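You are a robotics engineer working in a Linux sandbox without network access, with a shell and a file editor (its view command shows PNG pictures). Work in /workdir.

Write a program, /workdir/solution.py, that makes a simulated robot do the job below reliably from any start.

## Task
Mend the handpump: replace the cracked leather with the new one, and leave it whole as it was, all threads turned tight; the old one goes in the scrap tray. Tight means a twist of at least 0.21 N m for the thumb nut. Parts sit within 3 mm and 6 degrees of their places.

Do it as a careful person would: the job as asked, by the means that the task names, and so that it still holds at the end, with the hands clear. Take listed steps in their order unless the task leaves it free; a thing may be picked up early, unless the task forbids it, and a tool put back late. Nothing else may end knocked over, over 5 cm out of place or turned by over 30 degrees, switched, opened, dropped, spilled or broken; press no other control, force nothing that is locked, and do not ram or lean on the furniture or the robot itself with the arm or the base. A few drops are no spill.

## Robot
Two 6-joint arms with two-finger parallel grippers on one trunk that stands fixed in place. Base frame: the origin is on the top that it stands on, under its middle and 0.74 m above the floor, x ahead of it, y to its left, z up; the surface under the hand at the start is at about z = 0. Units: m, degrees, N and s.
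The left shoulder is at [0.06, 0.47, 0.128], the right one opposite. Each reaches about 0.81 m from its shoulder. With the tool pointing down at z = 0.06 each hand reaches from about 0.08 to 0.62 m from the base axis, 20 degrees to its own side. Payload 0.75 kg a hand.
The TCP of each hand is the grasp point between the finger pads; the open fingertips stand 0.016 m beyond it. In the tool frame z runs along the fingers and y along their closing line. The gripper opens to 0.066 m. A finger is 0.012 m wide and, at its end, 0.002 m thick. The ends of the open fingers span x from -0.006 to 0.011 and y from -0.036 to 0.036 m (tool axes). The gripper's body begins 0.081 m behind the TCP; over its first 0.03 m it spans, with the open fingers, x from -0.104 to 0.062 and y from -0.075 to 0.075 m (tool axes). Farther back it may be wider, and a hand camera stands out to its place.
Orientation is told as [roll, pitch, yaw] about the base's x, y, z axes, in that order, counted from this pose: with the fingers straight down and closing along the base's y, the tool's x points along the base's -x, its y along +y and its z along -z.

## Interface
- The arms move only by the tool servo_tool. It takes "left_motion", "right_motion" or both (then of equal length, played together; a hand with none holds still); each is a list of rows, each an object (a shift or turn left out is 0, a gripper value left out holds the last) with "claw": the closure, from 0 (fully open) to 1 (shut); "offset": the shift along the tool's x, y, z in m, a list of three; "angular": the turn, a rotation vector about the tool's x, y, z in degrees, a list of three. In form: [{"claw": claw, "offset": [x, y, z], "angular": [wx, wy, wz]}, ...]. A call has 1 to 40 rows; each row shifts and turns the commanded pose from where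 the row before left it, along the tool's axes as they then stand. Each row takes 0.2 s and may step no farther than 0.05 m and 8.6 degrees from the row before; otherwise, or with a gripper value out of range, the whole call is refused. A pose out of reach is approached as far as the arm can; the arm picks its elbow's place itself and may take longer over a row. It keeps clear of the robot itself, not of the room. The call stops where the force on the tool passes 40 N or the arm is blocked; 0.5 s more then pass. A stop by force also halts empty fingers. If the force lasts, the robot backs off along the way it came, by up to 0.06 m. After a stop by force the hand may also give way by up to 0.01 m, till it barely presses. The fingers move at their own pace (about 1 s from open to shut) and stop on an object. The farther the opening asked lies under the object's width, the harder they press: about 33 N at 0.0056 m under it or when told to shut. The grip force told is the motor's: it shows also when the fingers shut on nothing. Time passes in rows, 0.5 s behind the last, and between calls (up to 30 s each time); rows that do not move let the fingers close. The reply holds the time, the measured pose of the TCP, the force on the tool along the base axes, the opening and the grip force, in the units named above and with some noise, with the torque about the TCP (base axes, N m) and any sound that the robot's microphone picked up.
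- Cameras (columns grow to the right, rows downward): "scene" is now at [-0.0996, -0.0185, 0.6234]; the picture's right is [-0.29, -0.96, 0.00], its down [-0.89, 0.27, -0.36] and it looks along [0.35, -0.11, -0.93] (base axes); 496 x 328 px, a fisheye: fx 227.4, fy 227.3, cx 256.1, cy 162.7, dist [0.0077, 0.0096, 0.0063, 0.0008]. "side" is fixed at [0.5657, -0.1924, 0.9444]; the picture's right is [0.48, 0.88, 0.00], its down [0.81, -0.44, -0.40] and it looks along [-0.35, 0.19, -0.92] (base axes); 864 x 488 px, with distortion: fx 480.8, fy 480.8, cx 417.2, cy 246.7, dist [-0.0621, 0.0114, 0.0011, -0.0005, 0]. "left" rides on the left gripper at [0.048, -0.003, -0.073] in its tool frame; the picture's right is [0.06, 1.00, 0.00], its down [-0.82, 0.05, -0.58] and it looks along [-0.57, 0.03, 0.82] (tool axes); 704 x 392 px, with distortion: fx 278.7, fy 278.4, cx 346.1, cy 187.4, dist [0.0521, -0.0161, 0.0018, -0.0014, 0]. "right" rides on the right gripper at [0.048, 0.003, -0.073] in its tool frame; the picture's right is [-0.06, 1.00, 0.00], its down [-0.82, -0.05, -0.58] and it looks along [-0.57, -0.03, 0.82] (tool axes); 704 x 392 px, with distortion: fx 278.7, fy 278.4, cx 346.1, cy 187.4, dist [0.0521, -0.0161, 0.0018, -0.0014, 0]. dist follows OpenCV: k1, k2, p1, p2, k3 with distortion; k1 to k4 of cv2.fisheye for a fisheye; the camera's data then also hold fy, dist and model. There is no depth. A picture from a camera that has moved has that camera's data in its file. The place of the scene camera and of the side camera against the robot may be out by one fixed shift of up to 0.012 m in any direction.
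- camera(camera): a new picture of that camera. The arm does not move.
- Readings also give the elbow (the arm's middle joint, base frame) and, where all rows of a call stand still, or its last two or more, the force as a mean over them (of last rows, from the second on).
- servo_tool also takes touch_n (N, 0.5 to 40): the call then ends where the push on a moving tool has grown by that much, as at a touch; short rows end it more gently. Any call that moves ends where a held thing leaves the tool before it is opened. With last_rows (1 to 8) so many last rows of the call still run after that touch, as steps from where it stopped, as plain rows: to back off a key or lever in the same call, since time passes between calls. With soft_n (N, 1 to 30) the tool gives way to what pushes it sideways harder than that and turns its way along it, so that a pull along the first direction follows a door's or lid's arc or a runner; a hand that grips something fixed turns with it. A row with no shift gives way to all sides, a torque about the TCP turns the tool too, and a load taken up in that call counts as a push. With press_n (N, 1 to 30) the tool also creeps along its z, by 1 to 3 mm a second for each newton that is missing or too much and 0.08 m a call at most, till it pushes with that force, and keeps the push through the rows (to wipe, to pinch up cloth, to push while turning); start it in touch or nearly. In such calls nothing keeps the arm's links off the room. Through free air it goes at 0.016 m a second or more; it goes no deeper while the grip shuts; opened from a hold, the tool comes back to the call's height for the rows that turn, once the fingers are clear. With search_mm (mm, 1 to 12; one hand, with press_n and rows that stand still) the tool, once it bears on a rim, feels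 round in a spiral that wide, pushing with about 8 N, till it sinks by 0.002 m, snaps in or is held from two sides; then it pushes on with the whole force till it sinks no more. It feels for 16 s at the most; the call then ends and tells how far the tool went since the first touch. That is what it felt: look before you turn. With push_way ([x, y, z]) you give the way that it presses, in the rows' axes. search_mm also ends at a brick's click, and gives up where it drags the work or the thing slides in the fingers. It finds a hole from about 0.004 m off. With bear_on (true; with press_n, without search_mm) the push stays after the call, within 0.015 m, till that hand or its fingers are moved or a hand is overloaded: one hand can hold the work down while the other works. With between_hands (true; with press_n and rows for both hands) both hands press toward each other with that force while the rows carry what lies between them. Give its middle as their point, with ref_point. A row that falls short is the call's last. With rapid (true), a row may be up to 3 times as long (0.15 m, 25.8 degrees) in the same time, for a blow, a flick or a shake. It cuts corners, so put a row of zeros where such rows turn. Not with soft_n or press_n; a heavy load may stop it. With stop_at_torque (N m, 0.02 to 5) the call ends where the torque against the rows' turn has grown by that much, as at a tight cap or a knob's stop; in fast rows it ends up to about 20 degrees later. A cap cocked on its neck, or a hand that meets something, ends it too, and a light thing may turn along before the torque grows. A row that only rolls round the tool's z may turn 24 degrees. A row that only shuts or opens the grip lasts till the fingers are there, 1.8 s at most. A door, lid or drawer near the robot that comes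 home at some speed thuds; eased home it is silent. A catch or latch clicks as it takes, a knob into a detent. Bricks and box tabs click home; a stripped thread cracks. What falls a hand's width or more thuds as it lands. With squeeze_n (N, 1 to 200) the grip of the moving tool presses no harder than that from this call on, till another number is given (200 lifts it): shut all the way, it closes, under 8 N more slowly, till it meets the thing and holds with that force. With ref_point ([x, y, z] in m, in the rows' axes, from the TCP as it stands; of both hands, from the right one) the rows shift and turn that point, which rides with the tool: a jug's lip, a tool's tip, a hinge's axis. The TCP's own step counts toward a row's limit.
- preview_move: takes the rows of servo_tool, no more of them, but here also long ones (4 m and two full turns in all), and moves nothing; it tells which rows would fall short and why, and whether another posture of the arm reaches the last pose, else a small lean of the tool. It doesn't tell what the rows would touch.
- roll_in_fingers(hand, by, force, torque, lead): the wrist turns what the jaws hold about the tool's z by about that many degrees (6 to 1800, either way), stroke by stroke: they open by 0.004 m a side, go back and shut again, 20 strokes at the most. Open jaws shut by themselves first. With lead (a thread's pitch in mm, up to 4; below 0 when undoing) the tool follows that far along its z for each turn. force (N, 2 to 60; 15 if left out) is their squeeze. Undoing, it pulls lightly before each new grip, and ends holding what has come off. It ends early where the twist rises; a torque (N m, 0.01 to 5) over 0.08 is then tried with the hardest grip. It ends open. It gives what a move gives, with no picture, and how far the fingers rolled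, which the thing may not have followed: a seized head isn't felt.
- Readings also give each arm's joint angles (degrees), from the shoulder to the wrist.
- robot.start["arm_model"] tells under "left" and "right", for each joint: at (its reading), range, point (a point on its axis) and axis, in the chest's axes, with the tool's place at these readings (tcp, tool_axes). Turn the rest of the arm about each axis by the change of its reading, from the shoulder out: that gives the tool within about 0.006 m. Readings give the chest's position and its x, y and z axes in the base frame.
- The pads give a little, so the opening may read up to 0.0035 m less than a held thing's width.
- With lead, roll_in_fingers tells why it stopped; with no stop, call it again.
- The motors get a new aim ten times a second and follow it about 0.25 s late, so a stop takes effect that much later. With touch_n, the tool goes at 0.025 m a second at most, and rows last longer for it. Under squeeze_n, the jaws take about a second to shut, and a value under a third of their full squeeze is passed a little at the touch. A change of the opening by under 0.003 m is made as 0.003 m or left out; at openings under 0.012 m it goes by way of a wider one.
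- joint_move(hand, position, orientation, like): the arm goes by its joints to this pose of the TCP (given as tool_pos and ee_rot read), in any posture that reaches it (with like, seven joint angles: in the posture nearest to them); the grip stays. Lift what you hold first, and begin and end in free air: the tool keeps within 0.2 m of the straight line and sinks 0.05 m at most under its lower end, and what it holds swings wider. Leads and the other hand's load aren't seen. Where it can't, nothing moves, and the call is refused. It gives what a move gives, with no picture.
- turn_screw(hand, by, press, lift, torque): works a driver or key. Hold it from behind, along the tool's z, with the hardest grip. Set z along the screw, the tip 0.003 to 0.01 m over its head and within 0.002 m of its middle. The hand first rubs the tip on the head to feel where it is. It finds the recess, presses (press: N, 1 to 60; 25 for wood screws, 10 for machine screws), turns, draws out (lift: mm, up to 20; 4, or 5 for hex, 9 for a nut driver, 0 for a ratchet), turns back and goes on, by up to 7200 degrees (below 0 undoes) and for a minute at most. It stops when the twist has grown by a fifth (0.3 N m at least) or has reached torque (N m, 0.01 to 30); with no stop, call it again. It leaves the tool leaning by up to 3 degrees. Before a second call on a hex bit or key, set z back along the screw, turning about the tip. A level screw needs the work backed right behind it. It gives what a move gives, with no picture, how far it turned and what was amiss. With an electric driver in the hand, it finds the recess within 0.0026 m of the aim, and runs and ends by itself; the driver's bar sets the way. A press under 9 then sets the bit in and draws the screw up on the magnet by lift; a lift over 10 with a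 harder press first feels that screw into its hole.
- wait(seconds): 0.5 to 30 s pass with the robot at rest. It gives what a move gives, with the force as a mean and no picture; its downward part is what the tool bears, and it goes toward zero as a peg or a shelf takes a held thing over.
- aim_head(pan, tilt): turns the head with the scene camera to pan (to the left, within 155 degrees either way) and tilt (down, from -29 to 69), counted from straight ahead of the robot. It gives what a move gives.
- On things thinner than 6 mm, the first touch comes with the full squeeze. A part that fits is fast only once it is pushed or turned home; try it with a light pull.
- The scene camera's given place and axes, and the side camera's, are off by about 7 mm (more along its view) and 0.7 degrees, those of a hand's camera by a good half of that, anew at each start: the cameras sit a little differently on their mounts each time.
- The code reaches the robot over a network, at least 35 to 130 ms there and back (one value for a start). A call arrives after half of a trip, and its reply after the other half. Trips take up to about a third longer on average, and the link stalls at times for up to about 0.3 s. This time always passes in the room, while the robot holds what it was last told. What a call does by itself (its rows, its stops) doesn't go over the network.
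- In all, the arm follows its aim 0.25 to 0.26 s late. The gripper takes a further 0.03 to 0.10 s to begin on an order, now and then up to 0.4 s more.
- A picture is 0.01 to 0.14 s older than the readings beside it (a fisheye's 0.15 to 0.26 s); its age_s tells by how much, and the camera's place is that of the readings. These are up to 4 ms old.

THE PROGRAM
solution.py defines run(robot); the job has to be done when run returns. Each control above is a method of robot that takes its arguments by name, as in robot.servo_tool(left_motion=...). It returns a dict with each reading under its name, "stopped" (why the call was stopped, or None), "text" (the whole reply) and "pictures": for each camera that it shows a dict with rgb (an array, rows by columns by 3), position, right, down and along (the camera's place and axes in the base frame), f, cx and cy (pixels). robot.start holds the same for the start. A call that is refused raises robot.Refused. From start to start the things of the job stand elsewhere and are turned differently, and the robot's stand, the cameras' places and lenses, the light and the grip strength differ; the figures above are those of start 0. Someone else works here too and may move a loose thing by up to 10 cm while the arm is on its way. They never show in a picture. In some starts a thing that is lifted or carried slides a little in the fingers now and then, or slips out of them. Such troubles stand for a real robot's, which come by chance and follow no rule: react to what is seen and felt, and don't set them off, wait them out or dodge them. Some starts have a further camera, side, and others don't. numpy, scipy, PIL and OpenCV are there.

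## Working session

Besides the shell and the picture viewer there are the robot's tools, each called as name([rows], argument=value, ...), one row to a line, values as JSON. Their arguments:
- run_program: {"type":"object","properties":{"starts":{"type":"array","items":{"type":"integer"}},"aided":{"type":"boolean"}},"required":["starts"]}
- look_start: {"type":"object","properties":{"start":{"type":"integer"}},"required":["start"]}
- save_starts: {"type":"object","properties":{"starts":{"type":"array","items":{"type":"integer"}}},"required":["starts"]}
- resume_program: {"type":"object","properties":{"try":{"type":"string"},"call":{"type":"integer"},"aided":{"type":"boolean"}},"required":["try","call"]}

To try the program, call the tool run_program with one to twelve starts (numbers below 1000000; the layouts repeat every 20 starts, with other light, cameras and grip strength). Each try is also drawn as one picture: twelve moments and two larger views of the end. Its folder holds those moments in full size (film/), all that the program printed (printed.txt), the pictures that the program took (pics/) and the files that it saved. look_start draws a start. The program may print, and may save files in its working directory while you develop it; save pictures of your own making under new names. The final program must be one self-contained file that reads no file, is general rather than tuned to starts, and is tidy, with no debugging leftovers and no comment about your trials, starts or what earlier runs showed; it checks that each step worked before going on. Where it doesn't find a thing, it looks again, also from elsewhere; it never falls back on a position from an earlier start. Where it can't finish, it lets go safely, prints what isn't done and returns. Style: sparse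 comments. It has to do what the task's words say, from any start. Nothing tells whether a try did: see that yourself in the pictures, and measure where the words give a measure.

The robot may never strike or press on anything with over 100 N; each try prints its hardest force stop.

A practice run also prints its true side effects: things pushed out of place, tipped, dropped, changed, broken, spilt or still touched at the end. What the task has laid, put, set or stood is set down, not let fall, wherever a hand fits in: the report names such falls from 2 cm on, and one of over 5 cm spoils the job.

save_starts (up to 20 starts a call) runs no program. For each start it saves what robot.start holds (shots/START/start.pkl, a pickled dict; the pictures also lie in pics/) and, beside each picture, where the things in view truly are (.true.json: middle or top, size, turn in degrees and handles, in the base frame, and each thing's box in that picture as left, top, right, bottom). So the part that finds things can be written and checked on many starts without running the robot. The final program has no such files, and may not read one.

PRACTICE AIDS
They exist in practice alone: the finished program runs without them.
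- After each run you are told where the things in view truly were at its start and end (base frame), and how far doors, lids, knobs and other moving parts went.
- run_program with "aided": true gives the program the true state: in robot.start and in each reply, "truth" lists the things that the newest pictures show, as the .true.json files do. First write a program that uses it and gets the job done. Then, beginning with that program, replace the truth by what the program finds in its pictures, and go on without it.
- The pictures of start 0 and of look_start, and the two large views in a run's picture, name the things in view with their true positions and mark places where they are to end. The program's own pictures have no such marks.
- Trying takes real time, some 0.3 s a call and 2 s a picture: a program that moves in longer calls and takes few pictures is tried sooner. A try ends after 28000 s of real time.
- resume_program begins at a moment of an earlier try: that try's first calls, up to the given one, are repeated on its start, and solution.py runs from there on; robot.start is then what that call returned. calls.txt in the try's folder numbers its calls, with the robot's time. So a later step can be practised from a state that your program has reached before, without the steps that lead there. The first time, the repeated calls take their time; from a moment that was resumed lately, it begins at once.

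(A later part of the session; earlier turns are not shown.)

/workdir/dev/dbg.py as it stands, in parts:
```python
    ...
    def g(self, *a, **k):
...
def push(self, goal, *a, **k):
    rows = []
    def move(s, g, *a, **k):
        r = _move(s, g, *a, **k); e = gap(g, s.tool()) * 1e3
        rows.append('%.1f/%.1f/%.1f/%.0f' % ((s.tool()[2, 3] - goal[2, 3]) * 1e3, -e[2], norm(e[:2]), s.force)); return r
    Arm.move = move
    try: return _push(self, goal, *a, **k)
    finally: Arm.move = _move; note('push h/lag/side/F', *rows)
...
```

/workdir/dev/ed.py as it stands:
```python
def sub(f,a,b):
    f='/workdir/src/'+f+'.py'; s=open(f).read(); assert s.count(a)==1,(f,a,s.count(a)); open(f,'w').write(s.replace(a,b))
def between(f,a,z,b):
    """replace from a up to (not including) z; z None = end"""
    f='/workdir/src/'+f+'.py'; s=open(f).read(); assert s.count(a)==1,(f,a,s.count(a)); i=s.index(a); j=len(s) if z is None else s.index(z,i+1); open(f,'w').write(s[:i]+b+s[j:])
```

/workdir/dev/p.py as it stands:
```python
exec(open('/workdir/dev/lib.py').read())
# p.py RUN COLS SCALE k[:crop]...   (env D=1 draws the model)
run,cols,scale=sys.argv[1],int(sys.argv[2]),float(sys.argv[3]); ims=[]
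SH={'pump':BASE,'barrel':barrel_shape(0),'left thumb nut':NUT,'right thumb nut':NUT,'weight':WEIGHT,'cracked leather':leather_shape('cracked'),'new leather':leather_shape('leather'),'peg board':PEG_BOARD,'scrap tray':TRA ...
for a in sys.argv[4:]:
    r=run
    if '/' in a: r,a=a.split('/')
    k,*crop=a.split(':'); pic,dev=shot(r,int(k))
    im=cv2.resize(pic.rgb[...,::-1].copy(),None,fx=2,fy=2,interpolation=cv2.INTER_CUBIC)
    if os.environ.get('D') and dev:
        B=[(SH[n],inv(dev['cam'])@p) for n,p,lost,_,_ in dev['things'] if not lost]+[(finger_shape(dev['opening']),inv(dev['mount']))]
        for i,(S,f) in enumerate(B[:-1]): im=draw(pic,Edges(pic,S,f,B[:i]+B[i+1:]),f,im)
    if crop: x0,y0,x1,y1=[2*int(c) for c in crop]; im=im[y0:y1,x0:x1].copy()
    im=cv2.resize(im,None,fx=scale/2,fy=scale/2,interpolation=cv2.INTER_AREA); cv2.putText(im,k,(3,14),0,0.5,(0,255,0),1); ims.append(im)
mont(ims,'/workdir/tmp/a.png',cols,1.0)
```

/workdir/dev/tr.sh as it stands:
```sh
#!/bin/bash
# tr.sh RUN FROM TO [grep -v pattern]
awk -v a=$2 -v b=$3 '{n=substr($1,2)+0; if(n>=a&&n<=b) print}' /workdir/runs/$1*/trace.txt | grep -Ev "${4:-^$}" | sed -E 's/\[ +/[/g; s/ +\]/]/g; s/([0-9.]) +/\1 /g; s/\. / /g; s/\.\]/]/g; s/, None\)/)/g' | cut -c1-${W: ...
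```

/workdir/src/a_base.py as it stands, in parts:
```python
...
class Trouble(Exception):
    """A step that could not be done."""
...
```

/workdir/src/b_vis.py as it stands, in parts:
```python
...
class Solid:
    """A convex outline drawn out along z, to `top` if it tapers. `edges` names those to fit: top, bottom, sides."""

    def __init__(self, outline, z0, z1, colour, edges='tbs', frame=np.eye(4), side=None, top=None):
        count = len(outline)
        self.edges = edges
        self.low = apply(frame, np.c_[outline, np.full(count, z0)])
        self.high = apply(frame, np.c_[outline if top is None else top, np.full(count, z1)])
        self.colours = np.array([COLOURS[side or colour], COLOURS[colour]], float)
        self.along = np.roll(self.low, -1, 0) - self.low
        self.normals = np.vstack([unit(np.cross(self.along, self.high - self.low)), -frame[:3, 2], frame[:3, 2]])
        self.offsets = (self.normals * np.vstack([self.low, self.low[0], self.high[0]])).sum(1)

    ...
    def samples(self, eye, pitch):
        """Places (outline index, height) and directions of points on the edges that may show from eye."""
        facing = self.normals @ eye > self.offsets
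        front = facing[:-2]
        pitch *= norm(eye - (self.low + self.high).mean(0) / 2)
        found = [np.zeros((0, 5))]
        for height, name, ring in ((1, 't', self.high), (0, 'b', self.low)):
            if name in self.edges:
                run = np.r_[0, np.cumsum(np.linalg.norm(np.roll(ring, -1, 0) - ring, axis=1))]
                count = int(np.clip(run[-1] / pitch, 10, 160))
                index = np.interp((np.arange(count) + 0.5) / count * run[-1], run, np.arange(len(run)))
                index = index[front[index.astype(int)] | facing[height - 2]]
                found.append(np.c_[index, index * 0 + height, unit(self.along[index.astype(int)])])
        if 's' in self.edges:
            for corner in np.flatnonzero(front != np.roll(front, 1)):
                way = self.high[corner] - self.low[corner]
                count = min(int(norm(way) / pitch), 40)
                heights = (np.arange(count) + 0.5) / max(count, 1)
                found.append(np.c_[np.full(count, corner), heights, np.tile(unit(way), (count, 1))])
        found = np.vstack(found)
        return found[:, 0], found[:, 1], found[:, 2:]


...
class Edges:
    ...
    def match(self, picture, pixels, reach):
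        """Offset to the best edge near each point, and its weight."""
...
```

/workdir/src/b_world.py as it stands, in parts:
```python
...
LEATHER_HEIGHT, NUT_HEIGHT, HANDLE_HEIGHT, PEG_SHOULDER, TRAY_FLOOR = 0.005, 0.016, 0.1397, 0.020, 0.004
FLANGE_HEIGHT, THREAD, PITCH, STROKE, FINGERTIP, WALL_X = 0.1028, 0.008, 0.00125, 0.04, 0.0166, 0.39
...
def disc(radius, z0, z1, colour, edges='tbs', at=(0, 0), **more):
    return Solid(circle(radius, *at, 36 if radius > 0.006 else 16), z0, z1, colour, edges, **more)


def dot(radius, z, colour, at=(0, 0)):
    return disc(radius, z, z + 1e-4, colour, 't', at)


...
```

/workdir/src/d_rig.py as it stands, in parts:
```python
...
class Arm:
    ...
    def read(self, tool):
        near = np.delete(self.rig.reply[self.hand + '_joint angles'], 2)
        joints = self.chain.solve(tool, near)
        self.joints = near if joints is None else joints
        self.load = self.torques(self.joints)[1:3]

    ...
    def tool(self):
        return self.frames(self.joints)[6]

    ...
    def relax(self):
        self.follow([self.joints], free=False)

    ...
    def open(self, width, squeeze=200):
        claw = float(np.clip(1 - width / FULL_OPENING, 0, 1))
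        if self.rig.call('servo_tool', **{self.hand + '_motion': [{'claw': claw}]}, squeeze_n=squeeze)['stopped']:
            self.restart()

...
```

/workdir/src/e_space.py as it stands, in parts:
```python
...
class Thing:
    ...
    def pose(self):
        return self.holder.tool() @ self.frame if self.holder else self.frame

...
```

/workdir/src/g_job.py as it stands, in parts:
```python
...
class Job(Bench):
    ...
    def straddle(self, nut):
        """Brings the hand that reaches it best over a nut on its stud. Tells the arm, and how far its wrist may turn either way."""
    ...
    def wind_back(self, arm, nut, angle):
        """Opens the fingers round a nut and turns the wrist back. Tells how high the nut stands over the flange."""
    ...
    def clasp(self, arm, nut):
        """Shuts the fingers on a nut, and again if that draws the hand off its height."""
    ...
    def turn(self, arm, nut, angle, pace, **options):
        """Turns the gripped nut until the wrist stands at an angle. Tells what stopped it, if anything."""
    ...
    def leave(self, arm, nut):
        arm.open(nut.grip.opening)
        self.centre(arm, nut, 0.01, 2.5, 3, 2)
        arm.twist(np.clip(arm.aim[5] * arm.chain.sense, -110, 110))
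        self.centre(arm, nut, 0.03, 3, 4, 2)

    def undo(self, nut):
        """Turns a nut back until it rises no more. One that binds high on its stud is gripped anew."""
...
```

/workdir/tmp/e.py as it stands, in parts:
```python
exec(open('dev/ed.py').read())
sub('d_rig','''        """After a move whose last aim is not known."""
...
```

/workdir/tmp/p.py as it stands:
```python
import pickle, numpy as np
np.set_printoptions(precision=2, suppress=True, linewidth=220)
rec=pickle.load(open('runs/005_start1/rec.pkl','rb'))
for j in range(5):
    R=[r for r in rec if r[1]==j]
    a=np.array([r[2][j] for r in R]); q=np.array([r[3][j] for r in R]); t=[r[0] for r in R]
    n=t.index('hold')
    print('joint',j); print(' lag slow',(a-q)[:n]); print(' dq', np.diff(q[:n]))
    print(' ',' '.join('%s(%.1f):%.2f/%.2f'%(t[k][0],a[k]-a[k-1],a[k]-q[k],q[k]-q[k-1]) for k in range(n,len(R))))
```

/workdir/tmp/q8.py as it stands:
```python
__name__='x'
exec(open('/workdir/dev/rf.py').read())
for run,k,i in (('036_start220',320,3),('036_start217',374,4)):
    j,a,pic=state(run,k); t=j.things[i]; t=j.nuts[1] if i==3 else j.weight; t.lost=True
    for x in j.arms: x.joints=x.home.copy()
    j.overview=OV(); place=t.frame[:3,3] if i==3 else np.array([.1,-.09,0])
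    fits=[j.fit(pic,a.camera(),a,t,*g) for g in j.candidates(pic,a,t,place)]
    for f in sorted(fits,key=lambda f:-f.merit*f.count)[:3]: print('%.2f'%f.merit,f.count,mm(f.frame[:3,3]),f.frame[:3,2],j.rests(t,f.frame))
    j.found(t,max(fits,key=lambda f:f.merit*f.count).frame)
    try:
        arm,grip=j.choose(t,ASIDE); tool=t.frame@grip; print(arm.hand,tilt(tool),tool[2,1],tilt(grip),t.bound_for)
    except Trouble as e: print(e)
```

```bash
cd /workdir && python3 - <<'EOF'
exec(open('dev/ed.py').read())
sub('b_vis','''    """A convex outline drawn out along z, to `top` if it tapers. `edges` names those to fit: top, bottom, sides."""''',
'''    """A convex outline drawn out along z, to `top` if it tapers.

    `edges` names those to fit: top, bottom, sides, and u for the bottom only when it is seen from underneath.
    """''')
sub('b_vis','''            if name in self.edges:
''','''            if name in self.edges or (name == 'b' and 'u' in self.edges and facing[-2]):
''')
between('b_world','NUT = [','PEG_BOARD','''NUT = [disc(0.0083, 0, 0.006, 'brass', 'u', side='shade'), disc(0.0148, 0.006, NUT_HEIGHT, 'brass', 'tsu', side='knurl'),
       dot(0.0043, NUT_HEIGHT, 'bore'), disc(0.0043, -1e-4, 0, 'bore', 'u')]
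WEIGHT = [disc(0.016, 0, 0.007, 'brass', 'tu', side='shade'), disc(0.009, 0.007, 0.024, 'brass', 'ts', side='knurl'),
          dot(0.0034, 0.024, 'bore'), disc(0.0034, -1e-4, 0, 'bore', 'u')]
''')
EOF
sed -i 's/^for run,k,i in .*/for run,k,i in (("036_start217",365,4),("036_start217",374,4)):/' tmp/q8.py; python3 tmp/q8.py; python3 dev/p.py 036_start217 2 4 365:330:135:410:205 374:305:45:385:115
```

```text
0.46 20 [ 92.3 -85.5  17.5] [ 0.9194 -0.0433 -0.3909] True
0.34 13 [ 96.7 -83.8  24. ] [ 0.0005  0.0002 -1.    ] True
0.30 13 [ 99.  -82.1  17.4] [ 0.0038 -0.9269 -0.3753] True
left 44.18201163305996 -0.4602165973136354 80.0 lying
0.57 34 [ 92.6 -86.5  17.1] [ 0.9096 -0.2076 -0.3599] True
0.29 18 [101.2 -81.1  17.5] [-0.2646 -0.878  -0.3987] True
0.27 13 [ 97.6 -87.6  24.2] [ 0.0007  0.0005 -1.    ] True
left 36.098968103828284 -0.4664993034004006 90.0 lying
```

View /workdir/tmp/a.png

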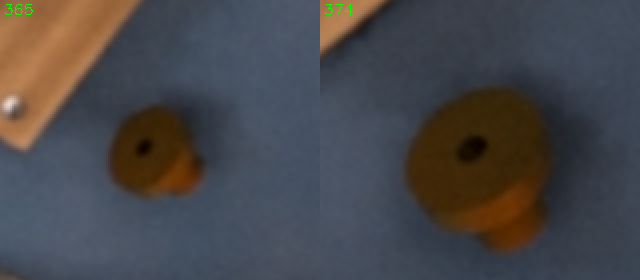

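```bash
cd /workdir && cat > tmp/rise.py <<'EOF'
import sys,re,glob,pickle,numpy as np
out=[]
for d in sorted(glob.glob('/workdir/runs/03[4-9]*/')+glob.glob('/workdir/runs/04*/')):
    if len(sys.argv)>1 and sys.argv[1] not in d: continue
    T=open(d+'trace.txt').read().split('\n'); L=pickle.load(open(d+'log.pkl','rb')); mode=None
    for l in T:
        m=re.match(r'#(\d+) +(\S+) ?(.*)',l)
        if not m: continue
        n,k,r=m.groups(); n=int(n)
        if k in('undo','carry','run_down','tighten'): mode=k
        if mode!='undo': continue
        if k=='fit' and 'nut' in r: h=float(re.search(r'at \[(.*?)\]',r).group(1).split()[2])-142
        if k=='open' and r.startswith('0 '): n0=n
        if k=='twist' and float(re.search(r' g(-?\d+)',r).group(1))>10 and float(r.split()[0])<0:
            hand='left' if 'left_motion' in L[n-1][1] else 'right'
            z=lambda i:[x[2][hand+'_tool_pos'][2] for x in L[:i] if hand+'_tool_pos' in x[2]][-1]*1e3
            out.append((d.split('/')[-2],n,h,z(n0)-z(n0-1),z(n)-z(n0),z(n+1)-z(n)))
A=np.array([o[2:] for o in out]); np.set_printoptions(precision=1,suppress=True)
for name,m in (('low',A[:,0]<5),('high',A[:,0]>6.3)):
    print(name,m.sum(),'clasp',np.percentile(A[m,1],[0,5,50,95,100]),'stroke',np.percentile(A[m,2],[0,5,50,95,100]),'open',np.percentile(A[m,3],[0,5,50,95,100]))
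for o in out:
    if o[4]>4 and o[2]>6: print(o[0],o[1],np.array(o[2:]))
EOF
python3 tmp/rise.py; python3 - <<'EOF'
import pickle,numpy as np
L=pickle.load(open('/workdir/runs/036_start220/log.pkl','rb'))
for k in (298,299,300,301,303,304,305,306):
    r=L[k-1][2]; print(k,r['right_joint angles'],r['right_tool_pos'])
EOF
```

```text
298 [54.9, 45.1, 0.0, 30.6, 2.7, 100.5, -120.9] [0.3731, -0.0078, 0.1722]
299 [54.9, 45.0, 0.0, 31.0, 2.7, 100.3, -121.5] [0.3731, -0.0078, 0.1718]
300 [55.0, 45.7, 0.0, 30.9, 2.9, 100.3, 122.1] [0.3727, -0.0068, 0.165]
301 [55.0, 44.6, 0.0, 31.6, 2.7, 100.2, 122.5] [0.3722, -0.0088, 0.1727]
303 [54.8, 44.2, 0.0, 32.3, 2.8, 99.8, 122.5] [0.3725, -0.0095, 0.1721]
304 [54.9, 44.0, 0.0, 32.0, 2.7, 100.0, 92.9] [0.3725, -0.0094, 0.1761]
305 [54.9, 43.6, 0.0, 31.8, 2.7, 99.9, -120.5] [0.3724, -0.0095, 0.1815]
306 [54.9, 43.5, 0.0, 32.5, 2.7, 99.5, -121.2] [0.3726, -0.0095, 0.1782]Traceback (most recent call last):
  File "/workdir/tmp/rise.py", line 5, in <module>
    T=open(d+'trace.txt').read().split('\n'); L=pickle.load(open(d+'log.pkl','rb')); mode=None
      ~~~~^^^^^^^^^^^^^^^
FileNotFoundError: [Errno 2] No such file or directory: '/workdir/runs/035_start200/trace.txt'
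```

```bash
cd /workdir && sed -i "s#'/workdir/runs/03\[4-9\]\*/'#'/workdir/runs/03[46-9]*/'#" tmp/rise.py && python3 tmp/rise.py
```

```text
low 249 clasp [-4.  -0.8  0.1  1.3  3.8] stroke [-0.2  0.6  1.   1.3  1.5] open [-3.8 -1.1  0.   0.8  4.3]
high 135 clasp [-3.7 -0.5  0.1  1.2  3. ] stroke [-1.  -0.1  0.6  2.9  9.4] open [-3.3 -0.9  0.   0.5  1.8]
034_start200 271 [7.  1.2 4.1 0.9]
034_start200 285 [ 7.6 -0.3  5.7 -1.4]
034_start200 296 [7.8 0.5 5.1 0.2]
034_start206 326 [6.8 0.1 4.3 0.2]
036_start220 305 [ 6.9 -0.6  9.4 -3.3]
036_start226 293 [ 7.5 -2.4  5.9 -1.4]
```

```bash
cd /workdir && python3 - <<'EOF'
exec(open('dev/ed.py').read())
between('g_job','    def undo','    def run_down','''    def undo(self, nut):
        """Turns a nut back until it rises no more or comes up with the hand. One that binds high on its stud is gripped anew."""
        (arm, end), heights = self.straddle(nut), [-1.0, -1.0]
        while heights[-1] < THREAD - 0.002 or heights[-1] - heights[-2] > 0.35 * PITCH * end / 180:
            if len(heights) > 20:
                raise Trouble(f'the {nut.name} does not come undone')
            heights.append(self.wind_back(arm, nut, end))
            self.clasp(arm, nut)
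            arm.relax()
            level = arm.tool()[2, 3]
            self.turn(arm, nut, end - 30, 10)
            if heights[-1] < 0.003 or abs(arm.torque) < 0.15:
                self.turn(arm, nut, -end, 20)
            if heights[-1] > THREAD - 0.003 and arm.tool()[2, 3] > level + 0.003:
                arm.push(pose((*arm.tool()[:2, 3], level + 0.001), arm.tool()), force=6)
                arm.relax()
                break
        self.leave(arm, nut)

''')
EOF
grep -n "^def level" -A3 src/b_world.py; sed -i 's/\blevel = arm.tool()\[2, 3\]/start = arm.tool()[2, 3]/; s/> level + 0.003/> start + 0.003/; s/, level + 0.001)/, start + 0.001)/' src/g_job.py; sed -n '/def undo/,/def run_down/p' src/g_job.py; dev/mk.sh dev/dbg.py dev/upset.py; python3 dev/t3.py 0 3 9 17 | cut -c1-330
```

```text
34:def level(height):
35-    """The frame for a solid that lies along x."""
36-    return pose(height * Z, rot(90 * Y))
37-
    def undo(self, nut):
        """Turns a nut back until it rises no more or comes up with the hand. One that binds high on its stud is gripped anew."""
        (arm, end), heights = self.straddle(nut), [-1.0, -1.0]
        while heights[-1] < THREAD - 0.002 or heights[-1] - heights[-2] > 0.35 * PITCH * end / 180:
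            if len(heights) > 20:
                raise Trouble(f'the {nut.name} does not come undone')
            heights.append(self.wind_back(arm, nut, end))
            self.clasp(arm, nut)
            arm.relax()
            start = arm.tool()[2, 3]
            self.turn(arm, nut, end - 30, 10)
            if heights[-1] < 0.003 or abs(arm.torque) < 0.15:
                self.turn(arm, nut, -end, 20)
            if heights[-1] > THREAD - 0.003 and arm.tool()[2, 3] > start + 0.003:
                arm.push(pose((*arm.tool()[:2, 3], start + 0.001), arm.tool()), force=6)
                arm.relax()
                break
        self.leave(arm, nut)

    def run_down(self, nut):
 0 [0, inf] [8, 2]|leL0 20/17 r1,2 c23 @-0.17,0.07|riR14 20/16 r1,2 c19 @-0.11,-0.19|baL14 21/15 r1,4 c13 @0.05,0.25|weL0 16/16 r4,2 c11 @-0.15,-0.03|crR10 7/18 r3,5 c9|neR25 19/10 r1,4 c10|weL0 21/16 r1,4 c11|baL14 21/21 r1,5 c13|leL0 21/20 r1,3 c23|riR14 21/20 r1,3 c19 38s max 4
missing scrap tray
 3 [0, inf] [0, 1]|leL0 20/17 r1,2 c23 @0.10,0.16|riL0 20/16 r1,3 c23 @0.15,0.08|baL0 21/14 r1,5 c13 @0.17,0.30|weL0 16/18 r4,3 c11 @-0.16,0.00|crL10 13/15 r3,2 c9|neL29 16/14 r3,5 c11|weL0 21/16 r3,4 c11|baL0 21/21 r1,5 c13|leL0 21/20 r1,3 c23|riL0 21/20 r1,3 c23 58s max 5
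 9 [0, 25] [0, 0]|leL0 20/16 r1,3 c22 @0.13,0.14|riL0 20/15 r1,4 c21 @0.21,0.18|baL0 21/12 r1,4 c13 @0.23,0.34|weL5 17/15 r3,3 c11 @-0.05,-0.18|crR4 10/18 r3,5 c10|neL0 17/14 r3,4 c10|weL5 20/17 r3,5 c11|baL0 21/21 r1,4 c13|leL0 21/20 r1,4 c23|riL0 21/20 r1,5 c23 73s max 5
17 [0, inf] [0, 1]|leL0 20/17 r1,2 c23 @0.10,0.16|riL0 20/16 r1,3 c23 @0.15,0.08|baL0 21/14 r1,5 c13 @0.17,0.30|weL0 16/18 r4,3 c11 @-0.16,0.00|crR10 6/18 r3,4 c9|neL4 17/14 r3,3 c11|weL0 21/16 r3,4 c11|baL0 21/21 r1,5 c13|leL0 21/20 r1,3 c23|riL0 21/20 r1,3 c23 53s max 6
```

run_program(starts=[150,151,152,153,154,155], aided=true)

```text
start 150: the program ran to its end; ended at 1487 s after 719 calls; force stops 0; side effects: none; picture: runs/037_start150/film.png
truly, at the start (base frame, m): new leather middle [0.308, -0.123, 0.023], turned -61.0 degrees; pump barrel middle [0.304, 0.05, 0.09], turned -90.0 degrees; thumb nut middle [0.325, 0.114, 0.15], turned -90.0 degrees; thumb nut middle [0.325, -0.014, 0.15], turned -90.0 degrees; lift pump scrap top [0.368, -0.272, 0.004], turned -102.0 degrees; pump plunger middle [0.325, 0.05, 0.117], slid to -0.0 (shut 0.0, open 0.04); peg board middle [0.308, -0.123, 0.012], turned -61.0 degrees; scrap tray middle [0.368, -0.272, 0.013], turned -102.0 degrees; handpump leaflet middle [0.575, -0.299, 0.133], turned -96.0 degrees
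truly, at the end (base frame, m): 
truly, parts that move: pump plunger slides from 0 (shut) to 40 (open) mm: -0 at the start, -0 to 0.2 on the way, 0.1 at the end
upsets ((95,), (95, 155), (100,))
Trying again: the barrel slipped out of the fingers
Trying again: the weight slipped out of the fingers
upset failed weight the weight is not seen where it should be
Trying again: the weight does not go down into its place
no plan to upset weight 100
Trying again: the weight slipped out of the fingers
Trying again: the weight is not seen where it should be
Trying again: the weight is not seen where it should be
Trying again: the weight is not seen where it should be
Trying again: the weight is not seen where it should be
Trying again: the weight is not seen where it should be
Trying again: the weight is not seen where it should be
Trying again: the weight is not seen where it should be
Trying again: the weight is not seen where it should be
Stopped: the weight is not seen where it should be. Not done: put the weight back; put the barrel back; screw on the left thumb nut; screw on the right thumb nut
calls 719 pictures 124 cpu 300

start 151: the program ran to its end; ended at 1261 s after 698 calls; force stops 0; side effects: none; picture: runs/037_start151/film.png
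truly, at the start (base frame, m): new leather middle [0.222, -0.113, 0.023], turned -100.0 degrees; pump barrel middle [0.204, 0.1, 0.09], turned -90.0 degrees; thumb nut middle [0.225, 0.164, 0.15], turned -90.0 degrees; thumb nut middle [0.225, 0.036, 0.15], turned -90.0 degrees; lift pump scrap top [0.138, -0.223, 0.004], turned -89.0 degrees; pump plunger middle [0.225, 0.1, 0.117], slid to -0.0 (shut 0.0, open 0.04); handpump leaflet middle [0.437, -0.222, 0.133], turned -73.0 degrees; scrap tray middle [0.138, -0.223, 0.013], turned -89.0 degrees; peg board middle [0.222, -0.113, 0.012], turned -100.0 degrees
truly, at the end (base frame, m): new leather middle [0.222, -0.113, 0.023], turned -100.0 degrees; pump barrel middle [0.203, 0.1, 0.09], turned -90.0 degrees; thumb nut middle [0.164, 0.261, 0.008], turned 20.0 degrees; thumb nut middle [0.36, 0.145, 0.008], turned 144.0 degrees; lift pump scrap top [0.138, -0.223, 0.004], turned -89.0 degrees; handpump leaflet middle [0.437, -0.222, 0.133], turned -73.0 degrees; pump plunger middle [0.225, 0.1, 0.117], slid to 0.0 (shut 0.0, open 0.04); scrap tray middle [0.138, -0.223, 0.013], turned -89.0 degrees; peg board middle [0.222, -0.113, 0.012], turned -100.0 degrees
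truly, parts that move: pump plunger slides from 0 (shut) to 40 (open) mm: -0 at the start, -0 to 1.1 on the way, 0 at the end
upsets ((95,), (95, 155), (100,))
upset failed left thumb nut the left thumb nut has turned in the fingers
Trying again: the left hand cannot bring the left thumb nut there
no plan to upset left thumb nut 95
upset failed weight the grip on the weight failed
                                                   ~~~~~~~~~~~~~~^^^^^^^^^^^^^^^^^^^^^^^^^^^^^^^^
  File "solution.py", line 1349, in sightings
    return [self.fit(picture, camera, None, thing, frame, spread((6, 6, 1), (0.3, 0.3, 5))).frame
            ~~~~~~~~^^^^^^^^^^^^^^^^^^^^^^^^^^^^^^^^^^^^^^^^^^^^^^^^^^^^^^^^^^^^^^^^^^^^^^^
  File "solution.py", line 2000, in fit
    f = _fit(self, picture, camera, arm, thing, frame, cover)
  File "solution.py", line 1238, in fit
    others, outer = self.bodies(camera, arm, thing), inv(arm.mount() if thing.holder else camera)
                                                         ^^^^^^^^^
AttributeError: 'NoneType' object has no attribute 'mount'

calls 698 pictures 110 cpu 181

start 152: the program ran to its end; ended at 1990 s after 1072 calls; force stops 0; side effects: none; picture: runs/037_start152/film.png
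truly, at the start (base frame, m): new leather middle [0.303, -0.173, 0.023], turned -83.0 degrees; pump barrel middle [0.254, 0.0, 0.09], turned -90.0 degrees; thumb nut middle [0.275, 0.064, 0.15], turned -90.0 degrees; thumb nut middle [0.275, -0.064, 0.15], turned -90.0 degrees; lift pump scrap top [0.261, -0.32, 0.004], turned -113.0 degrees; pump plunger middle [0.275, 0.0, 0.117], slid to -0.0 (shut 0.0, open 0.04); peg board middle [0.303, -0.173, 0.012], turned -83.0 degrees; handpump leaflet middle [0.507, -0.144, 0.133], turned -98.0 degrees; scrap tray middle [0.261, -0.32, 0.013], turned -113.0 degrees
truly, at the end (base frame, m): new leather middle [0.303, -0.173, 0.023], turned -83.0 degrees; pump barrel middle [0.255, 0.001, 0.09], turned -90.0 degrees; thumb nut middle [0.275, -0.064, 0.151], turned -10.0 degrees; thumb nut middle [0.275, 0.064, 0.151], turned -124.0 degrees; lift pump scrap top [0.261, -0.32, 0.004], turned -113.0 degrees; scrap tray middle [0.261, -0.32, 0.013], turned -113.0 degrees; peg board middle [0.303, -0.173, 0.012], turned -83.0 degrees; handpump leaflet middle [0.507, -0.144, 0.133], turned -98.0 degrees
truly, parts that move: pump plunger slides from 0 (shut) to 40 (open) mm: -0 at the start, -0 to 0.6 on the way, 0 at the end
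upsets ((95, 155), (60,), (100, 170))
upset failed weight the weight does not go down into its place
Trying again: the right thumb nut is not seen where it should be
The pump is mended.
calls 1072 pictures 168 cpu 219

start 153: the program ran to its end; ended at 1726 s after 930 calls; force stops 0; side effects: none; picture: runs/037_start153/film.png
truly, at the start (base frame, m): new leather middle [0.3, -0.222, 0.023], turned -108.0 degrees; pump barrel middle [0.304, 0.0, 0.09], turned -90.0 degrees; thumb nut middle [0.325, 0.064, 0.15], turned -90.0 degrees; thumb nut middle [0.325, -0.064, 0.15], turned -90.0 degrees; lift pump scrap top [0.327, -0.378, 0.004], turned -111.0 degrees; pump plunger middle [0.325, 0.0, 0.117], slid to -0.0 (shut 0.0, open 0.04); peg board middle [0.3, -0.222, 0.012], turned -108.0 degrees; handpump leaflet middle [0.526, -0.296, 0.133], turned -91.0 degrees; scrap tray middle [0.327, -0.378, 0.013], turned -111.0 degrees; enamel mug middle [0.619, 0.557, 0.043], turned 110.0 degrees
truly, at the end (base frame, m): 
truly, parts that move: pump plunger slides from 0 (shut) to 40 (open) mm: -0 at the start, -0 to 1.3 on the way, 0 at the end
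upsets ((95,), (95, 155), (100,))
upset failed right thumb nut the right thumb nut has turned in the fingers
Trying again: the right hand cannot bring the right thumb nut there
no plan to upset right thumb nut 95
upset failed weight the left arm was stopped (out of reach)
Trying again: the left thumb nut is not seen where it should be
Trying again: the left thumb nut is not seen where it should be
                                                   ~~~~~~~~~~~~~~^^^^^^^^^^^^^^^^^^^^^^^^^^^^^^^^
  File "solution.py", line 1349, in sightings
    return [self.fit(picture, camera, None, thing, frame, spread((6, 6, 1), (0.3, 0.3, 5))).frame
            ~~~~~~~~^^^^^^^^^^^^^^^^^^^^^^^^^^^^^^^^^^^^^^^^^^^^^^^^^^^^^^^^^^^^^^^^^^^^^^^
  File "solution.py", line 2000, in fit
    f = _fit(self, picture, camera, arm, thing, frame, cover)
  File "solution.py", line 1238, in fit
    others, outer = self.bodies(camera, arm, thing), inv(arm.mount() if thing.holder else camera)
                                                         ^^^^^^^^^
AttributeError: 'NoneType' object has no attribute 'mount'

calls 930 pictures 142 cpu 259

start 154: the program ran to its end; ended at 1410 s after 690 calls; force stops 1, the hardest at 40 N; side effects: none; picture: runs/037_start154/film.png
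truly, at the start (base frame, m): new leather middle [0.19, -0.099, 0.023], turned -60.0 degrees; pump barrel middle [0.204, 0.1, 0.09], turned -90.0 degrees; thumb nut middle [0.225, 0.164, 0.15], turned -90.0 degrees; thumb nut middle [0.225, 0.036, 0.15], turned -90.0 degrees; lift pump scrap top [0.248, -0.233, 0.004], turned -75.0 degrees; pump plunger middle [0.225, 0.1, 0.117], slid to -0.0 (shut 0.0, open 0.04); handpump leaflet middle [0.46, -0.075, 0.133], turned -97.0 degrees; scrap tray middle [0.248, -0.233, 0.013], turned -75.0 degrees; peg board middle [0.19, -0.099, 0.012], turned -60.0 degrees
truly, at the end (base frame, m): new leather middle [0.19, -0.099, 0.023], turned -60.0 degrees; valve weight middle [0.277, 0.238, 0.013], turned -39.0 degrees; pump barrel middle [0.411, 0.462, 0.06], turned -90.0 degrees; thumb nut middle [0.354, 0.211, 0.015], turned 109.0 degrees; thumb nut middle [0.397, 0.303, 0.008], turned -10.0 degrees; cracked leather middle [0.225, 0.1, 0.045], turned -90.0 degrees; lift pump scrap top [0.248, -0.233, 0.004], turned -75.0 degrees; pump plunger middle [0.432, 0.462, 0.088], slid to 0.0005 (shut 0.0, open 0.04); scrap tray middle [0.248, -0.233, 0.013], turned -75.0 degrees
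truly, parts that move: pump plunger slides from 0 (shut) to 40 (open) mm: -0 at the start, -0 to 0.7 on the way, 0.5 at the end
upsets ((95,), (95, 155), (100,))
Trying again: the weight slipped out of the fingers
upset failed right thumb nut the left arm was stopped (stopped in row 2 (left hand): the force on the tool passed its limit at 40 N (the readings are from after the stop); the commanded pose is now the measured one)
Trying again: the weight is not seen where it should be
Trying again: the weight is not seen where it should be
Trying again: the weight is not seen where it should be
Trying again: the weight slipped out of the fingers
Trying again: the weight is not seen where it should be
Trying again: the weight is not seen where it should be
Trying again: the weight has moved
Trying again: the weight is not seen where it should be
Trying again: no hand can bring the weight there
Stopped: the weight is not seen where it should be. Not done: put the weight back; put the barrel back; screw on the left thumb nut; screw on the right thumb nut
calls 690 pictures 126 cpu 240

start 155: the program ran to its end; ended at 1706 s after 997 calls; force stops 0; side effects: none; picture: runs/037_start155/film.png
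truly, at the start (base frame, m): new leather middle [0.18, -0.075, 0.023], turned -110.0 degrees; pump barrel middle [0.154, 0.1, 0.09], turned -90.0 degrees; thumb nut middle [0.175, 0.164, 0.15], turned -90.0 degrees; thumb nut middle [0.175, 0.036, 0.15], turned -90.0 degrees; lift pump scrap top [0.172, -0.205, 0.004], turned -172.0 degrees; pump plunger middle [0.175, 0.1, 0.117], slid to -0.0 (shut 0.0, open 0.04); handpump leaflet middle [0.398, -0.128, 0.133], turned -77.0 degrees; peg board middle [0.18, -0.075, 0.012], turned -110.0 degrees; scrap tray middle [0.172, -0.205, 0.013], turned -172.0 degrees
truly, at the end (base frame, m): new leather middle [0.18, -0.075, 0.023], turned -110.0 degrees; pump barrel middle [0.152, 0.1, 0.09], turned -90.0 degrees; thumb nut middle [0.175, 0.164, 0.15], turned -9.0 degrees; thumb nut middle [0.175, 0.036, 0.15], turned 63.0 degrees; lift pump scrap top [0.172, -0.205, 0.004], turned -172.0 degrees; pump plunger middle [0.174, 0.1, 0.117], slid to 0.0 (shut 0.0, open 0.04); scrap tray middle [0.172, -0.205, 0.013], turned -172.0 degrees; handpump leaflet middle [0.398, -0.129, 0.133], turned -77.0 degrees; enamel mug middle [0.469, 0.657, 0.043], turned 110.0 degrees
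truly, parts that move: pump plunger slides from 0 (shut) to 40 (open) mm: -0 at the start, -0 to 1.5 on the way, 0 at the end
upsets ((95,), (95, 155), (100,))
upset failed right thumb nut the right thumb nut is not seen where it should be
The pump is mended.
calls 997 pictures 158 cpu 202
```

```bash
cd /workdir && cat > dev/ev.sh <<'EOF'
#!/bin/bash
# ev.sh RUN FROM TO : events only
W=${W:-150} /workdir/dev/tr.sh $1 $2 $3 'learn|drive|settle|push|twist|fit |^#[0-9]+ +(carry|seek|scan|take|put|open 0\.)' | awk '{k=$0; sub(/^#[0-9]+ +/,"",k); if(k!=p) print; p=k}' | sed 's/thumb //g; s/F\[.*\] w/w/'
EOF
chmod +x dev/ev.sh; dev/ev.sh 037_start150 300 720 | head -90
```

```text
#320 found right nut [-145 -152 -0.6] tilt 0 T(-188, 49, 0) T(-146, -153, 0)
#324 plan aside ('left', 'lean 10', array([73.3, 248.2,   0]))
#342 open 0 w16.9 g33
#358 !! servo_tool stopped in row 13 (left hand): the held thing left the tool; the commanded pose is now the measured one
#358 TROUBLE the barrel slipped out of the fingers
#362 found barrel [78.3 232 -0.9] tilt 1 T(56, 233, 0)
#362 plan aside ('left', 'lean 0', array([-165.2,  -52 ,    0]))
#374 open 0 w16.3 g33
#386 !! servo_tool heard: thud | stopped in row 7 (left hand): the held thing left the tool; the commanded pose is now the measured one
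#386 TROUBLE the weight slipped out of the fingers
#390 found weight [-56.8 -39.4 17.7] tilt 0 T(-57, -39, 18)
#390 plan aside ('left', 'lean 0', array([-165.5,  -51.8,    0]))
#403 open 0 w16.9 g33
#427 found weight [-166.1 -52.4 0.7] tilt 0 T(-167, -52, 0)
#431 plan lying ('left', 'lean 50', array([-159.6,  135.5,   16.2]))
#443 open 0 w28.7 g33
#464 found left nut [-160.7 135.6 15.4] tilt 95 T(-167, 130, -4)86 T(-146, -153, 0)
#468 UPSET left nut 95 T(-164, 126, -1)90 T(-146, -153, 0)
#468 plan lying ('right', 'lean 50', array([-139.6, -218.7,   16.2]))
#482 open 0 w28.9 g33
#507 found right nut [-118.4 -198.1 14.7] tilt 95 T(-164, 126, -1)90 T(-124, -193, -1)89
#511 UPSET right nut 95 T(-164, 126, -1)90 T(-124, -193, -2)90
#511 plan lying ('right', 'lean 120', array([-209.5,   49.8,   20.8]))
#525 open 0 w28.7 g33
#554 found right nut [-210.2 52.4 20.9] tilt 156 T(-164, 126, -1)90 T(-208, 51, -2)156
#559 UPSET right nut 155 None
#559 plan lying ('right', 'lean 45', array([-139.8,   55.4,   17]))
#574 open 0 w16.0 g33
#584 TROUBLE the weight is not seen where it should be
#605 TROUBLE the weight does not go down into its place
#605 plan lying None
#607 !! servo_tool heard: thud | stopped in row 20 (right hand): the held thing left the tool; the commanded pose is now the measured one
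#607 TROUBLE the weight slipped out of the fingers
#624 found weight [-205.8 53.5 24.1] tilt 180 None
#624 plan lying ('left', 'lean 130', array([-174.9,   31 ,   16]))
#630 TROUBLE the weight is not seen where it should be
#635 found weight [-203.5 53.1 24] tilt 180 None
#635 plan lying ('left', 'lean 130', array([-174.9,   31 ,   16]))
#641 TROUBLE the weight is not seen where it should be
#646 found weight [-206.3 54.3 24.1] tilt 180 None
#646 plan lying ('left', 'lean 130', array([-175.,   31.,   16]))
#652 TROUBLE the weight is not seen where it should be
#657 found weight [-207.7 53 23.3] tilt 180 None
#657 plan lying ('left', 'lean 130', array([-175 ,   31.1,   16]))
#663 TROUBLE the weight is not seen where it should be
#668 found weight [-207.7 50.5 22.1] tilt 180 None
#668 plan lying ('left', 'lean 130', array([-175 ,   31.1,   16]))
#673 TROUBLE the weight is not seen where it should be
#677 found weight [-207.5 49.9 21.8] tilt 180 None
#677 plan lying ('left', 'lean 130', array([-175 ,   31.2,   16]))
#683 TROUBLE the weight is not seen where it should be
#688 found weight [-203.7 53.3 23.9] tilt 180 None
#688 plan lying ('left', 'lean 130', array([-175 ,   31.2,   16]))
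#694 TROUBLE the weight is not seen where it should be
#699 found weight [-206.2 54.3 24.1] tilt 180 None
#699 plan lying ('left', 'lean 130', array([-175.1,   31.2,   16]))
#705 TROUBLE the weight is not seen where it should be
#710 found weight [-204.2 53.3 23.7] tilt 180 None
#710 plan lying ('left', 'lean 130', array([-175.1,   31.3,   16]))
#716 TROUBLE the weight is not seen where it should be
```

```bash
cd /workdir && W=160 dev/tr.sh 037_start150 560 607 'learn|drive|twist' | cut -c1-170 | head -40; D=1 python3 dev/p.py 037_start150 3 1.6 $(grep -E '^#(56[0-9]|57[0-9]|58[0-9]|59[0-9]|60[0-5]) +fit weight' runs/037_start150/trace.txt | awk '{print substr($1,2)":220:60:480:280"}' | uniq | head -9)
```

```text
#560 open 0.036 F[1.6, 3.9, -2.3] T[0.08, 0.03, -0.08] w36.3 g0
#565 settle 0 [-0.4 -0.5 -0.1 -0.3 -0 -0.1]
#566 fit weight s0.40 n32 u0.8 d [-0.4 2.3 0.1 -0 -0 -0] at [-166.4 -50.1 0.4] tilt 0.0 
#566 fit weight s0.40 n31 u0.2 d [-0.4 2.3 -0 -0 -0 -0.6] at [-166.4 -50.1 0.3] tilt 0.0 
#569 settle 3 [0.4 0.9 1.1 -0 -0.2 -0.1]
#570 fit weight s0.45 n44 u0.2 d [0.5 0 0.1 -0 -0 0] at [-165.9 -50 0.4] tilt 0.0 
#570 fit weight s0.45 n46 u0.1 d [0.6 0 0.1 -0 -0 0.1] at [-165.8 -50 0.4] tilt 0.0 
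#571 settle 1 [-0.4 -0.4 -0.3 -0.2 0.1 0.2]
#572 fit weight s0.49 n51 u0.1 d [-0.3 0.1 0 0 0 0] at [-166.1 -50 0.4] tilt 0.0 
#572 fit weight s0.49 n52 u0.1 d [-0.3 0.1 0.1 0.1 0 0.5] at [-166.1 -50 0.5] tilt 0.1 
#573 settle 1 [0 0.8 1 0.2 0.1 0.2]
#574 open 0 F[-0.6, -1.6, 1.7] T[-0.03, -0.02, 0.09] w16.0 g33
#582 push h/lag/side/F -30.2/-0.2/0.7/-5 -25.7/-0.7/0.2/-5 -20.5/-0.5/0.4/-5 -16.8/-1.8/0.9/-7 -11.0/-1.0/0.7/-5 -5.5/-0.5/0.4/-5 -0.7/-0.7/0.2/-4 3.7/-1.3/0.7/
#583 fit weight s0.20 n16 u1.1 d [-1.4 0.1 -1.1 0.1 -0.6 0.1] at [-165 -52.2 38.9] tilt 0.9 
#583 fit weight s0.30 n23 u0.7 d [-2.1 0.3 -0.9 -0.2 1.7 -0.6] at [-164.6 -52.4 38.2] tilt 1.5 
#584 fit weight s0.17 n14 u1.0 d [-1.3 0.1 -1 0.1 -0.6 0.1] at [-165.1 -52.1 38.9] tilt 0.8 
#584 fit weight s0.30 n24 u0.7 d [-2 0.3 -1 -0.2 1.8 -0.6] at [-164.7 -52.4 38.4] tilt 1.6 
#584 TROUBLE the weight is not seen where it should be
#584 put right weight aside t=1011
#588 fit weight s0.19 n15 u1.1 d [-1.4 0.1 -1.1 0.1 -0.7 0.2] at [-145.1 -151.3 36.8] tilt 0.5 
#588 fit weight s0.32 n23 u0.7 d [-1.3 -0 -0.5 0.2 3.9 0.2] at [-145.4 -150.9 36.5] tilt 4.1 
#601 settle 13 [-0.1 -1.3 -2.4 -0.2 0 -0.1]
#602 fit weight s0.33 n30 u0.3 d [0.1 0 0.4 -0 0.7 0] at [-145.1 -149.8 14.2] tilt 0.9 
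#602 fit weight s0.40 n39 u0.9 d [-1.6 -0.3 2.4 -0.7 0.4 0.1] at [-145.5 -149.9 11.5] tilt 0.8 
#604 push h/lag/side/F 19.5/2.0/1.6/13
#605 TROUBLE the weight does not go down into its place
#605 plan lying None
#605 carry weight [0 0 47] 0.016999999999999998 t=1041
#605 seek weight t=1041
#605 scan weight  1 t=1041
#607 !! servo_tool heard: thud | stopped in row 20 (right hand): the held thing left the tool; the commanded pose is now the measured one
#607 TROUBLE the weight slipped out of the fingers
#607 TROUBLE the weight slipped out of the fingers
#607 TROUBLE the weight slipped out of the fingers
#607 carry weight [0 0 47] 0.016999999999999998 t=1047
#607 seek weight t=1047
#607 scan weight  1 t=1047
```

View /workdir/tmp/a.png

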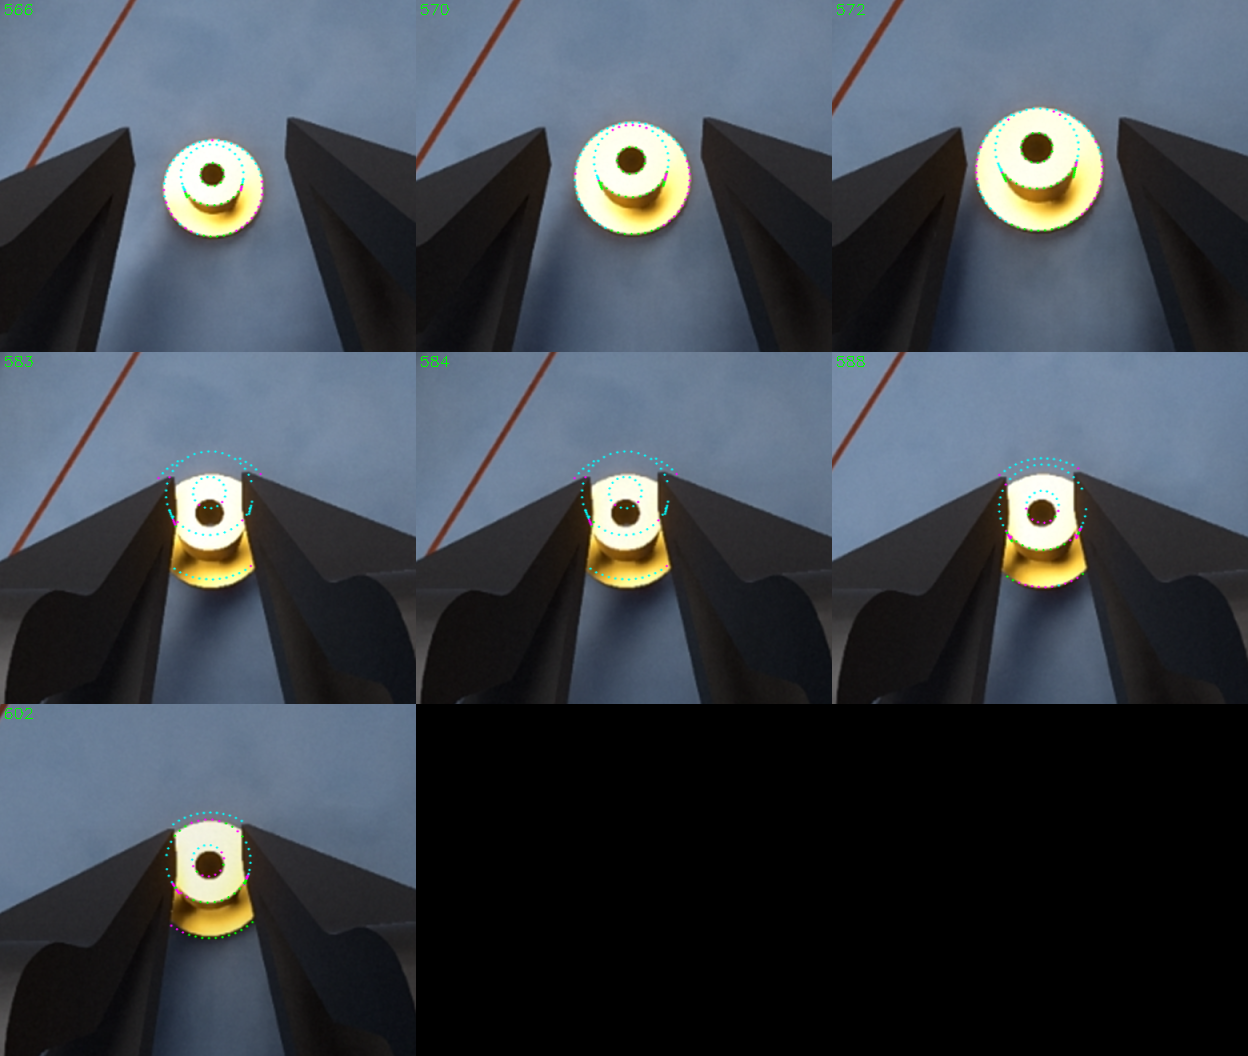

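```bash
cd /workdir && sed -i "s/| sed 's\/thumb/| sed -E 's\/ T\\\\(.*\/\&\/; s\/array\\\\(\/\/' | sed 's\/thumb/" dev/ev.sh; for s in 152 155; do echo == $s; W=130 dev/ev.sh 037_start$s 380 1100 | grep -v "open 0 w2[78]\|dip\|undo\|run_down" | head -48; done
```

```text
== 152
#382 plan lying ('left', 'lean 50', [-72.3, 187.4,  16.2]))
#418 found left nut [-72.2 186.1 16.9] tilt 95 T(-78, 180, -7)82 T(-159, -100, 0)
#423 UPSET left nut 95 T(-74, 175, -4)90 T(-159, -100, 0)
#423 plan lying ('left', 'lean 120', [-154.7,  162.2,   20.8]))
#462 found left nut [-154.3 161.5 20.1] tilt 155 T(-158, 160, -2)156 T(-159, -100, 0)
#467 UPSET left nut 155 None
#467 plan lying ('left', 'lean 15', [-72.8, 186.3,   9.8]))
#507 found right nut [-72.9 186.2 9.9] tilt 60 None
#512 UPSET right nut 60 None
#512 plan lying ('right', 'lean 45', [-72.7, 207.2,  17]))
#526 open 0 w17.2 g33
#567 TROUBLE the weight does not go down into its place
#583 found weight [-158.3 -77.9 1.6] tilt 0 None
#591 found weight [-155.4 -78.5 -0.4] tilt 0 None
#591 plan [0 0 47] ('right', 'lean 0', [0.,  0., 47]))
#602 open 0 w16.3 g34
#642 found weight [0.1 0 46.8] tilt 0 seated None
#646 plan [0 0 30] ('left', 'lean 10', [0.,  0., 30]))
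#662 open 0 w17.2 g33
#719 found barrel [-0.4 1.2 29.7] tilt 0 seated None
#723 sight_barrel t=1351
#733 found left nut [-65.8 179.1 -0.4] tilt 0 None
#733 plan [0 64 150] ('left', 'lean 0', [0.,  64., 150]))
#787 found left nut [-0 64 149.9] tilt 0 seated None
#850 found right nut [-159.4 158.2 16.9] tilt 180 None
#850 plan lying ('left', 'lean 140', [32.8, 197.7,  14.8]))
#859 TROUBLE the right nut is not seen where it should be
#864 found right nut [-161 157.2 15.6] tilt 180 None
#864 plan lying ('left', 'lean 140', [32.9, 197.7,  14.8]))
#905 found right nut [45.9 207.6 15.6] tilt 89 T(42, 201, -4)87 T(0, 64, 143)
#909 plan lying ('left', 'lean 80', [36.1, 198.5,   5.3]))
#947 found right nut [37.4 197.8 0.6] tilt 0 T(40, 199, -4)39 T(0, 64, 143)
#951 plan [0 -64 150] ('left', 'lean 20', [0., -64., 150]))
#994 found right nut [-0.1 -64 149.9] tilt 0 seated T(0, -65, 150) T(0, 64, 143)
#1022 open 0 w29.1 g33
#1028 open 0 w29.1 g33
#1039 open 0 w29.1 g33
== 155
#420 found left nut [138.7 82.1 15.8] tilt 95 T(146, 85, -4)94 T(185, 165, 0)
#425 UPSET left nut 95 T(144, 88, -5)90 T(185, 165, 0)
#425 plan lying ('left', 'lean 50', [138.9,  82.4,  16.2]))
#442 open 0 w29.0 g32
#469 found right nut [137.3 81.1 7.1] tilt 95 T(159, 90, -4)90 T(134, 81, -5)46
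#473 UPSET right nut 95 T(159, 90, -4)90 T(120, 72, 0)
#473 plan lying ('left', 'lean 120', [144.3,  83.6,  20.8]))
#479 TROUBLE the right nut is not seen where it should be
#479 plan lying ('left', 'lean 45', [84.1, 292.5,  17]))
#491 open 0 w16.6 g33
#516 found weight [109.6 192.4 16.9] tilt 100 T(106, 182, -8)101
#521 UPSET weight 100 T(106, 181, -10)112
#543 found weight [107.5 191.6 17.9] tilt 115 T(106, 181, -10)112
#543 plan lying ('left', 'lean 80', [148.4, 110.3,  10.3]))
#555 open 0 w31.2 g33
#583 found weight [152.6 107.7 -0.3] tilt 0 T(148, 101, -2)34
#587 plan [0 0 47] ('left', 'lean 0', [0.,  0., 47]))
#613 open 0 w17.0 g33
#648 found weight [0.1 0 47] tilt 0 seated T(1, 0, 47)
#652 plan [0 0 30] ('left', 'lean 0', [0.,  0., 30]))
#667 open 0 w17.0 g33
#728 found barrel [-0.1 -0 29.7] tilt 0 seated T(-23, 0, 30)
#732 sight_barrel t=1272
#742 found left nut [180.2 81.7 -0.1] tilt 0 T(180, 82, 0) T(120, 72, 0)
#742 plan [0 64 150] ('left', 'lean 0', [0.,  64., 150]))
#790 found left nut [-0.1 63.9 150] tilt 0 seated T(0, 64, 150) T(120, 72, 0)
#862 found right nut [119.6 72 -0] tilt 0 T(0, 64, 142) T(120, 72, 0)
#862 plan [0 -64 150] ('left', 'lean 0', [0., -64., 150]))
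#927 !! servo_tool the left tool went since the first touch: [-0.0001, 0.002, -0.0099] | stopped in row 2 (left hand): it sank and
#927 feel_in at [0.6 -63.7 148.7] w28.3 g33
#931 found right nut [-0 -64 149.9] tilt 0 seated T(0, 64, 142) T(0, -64, 150)
```

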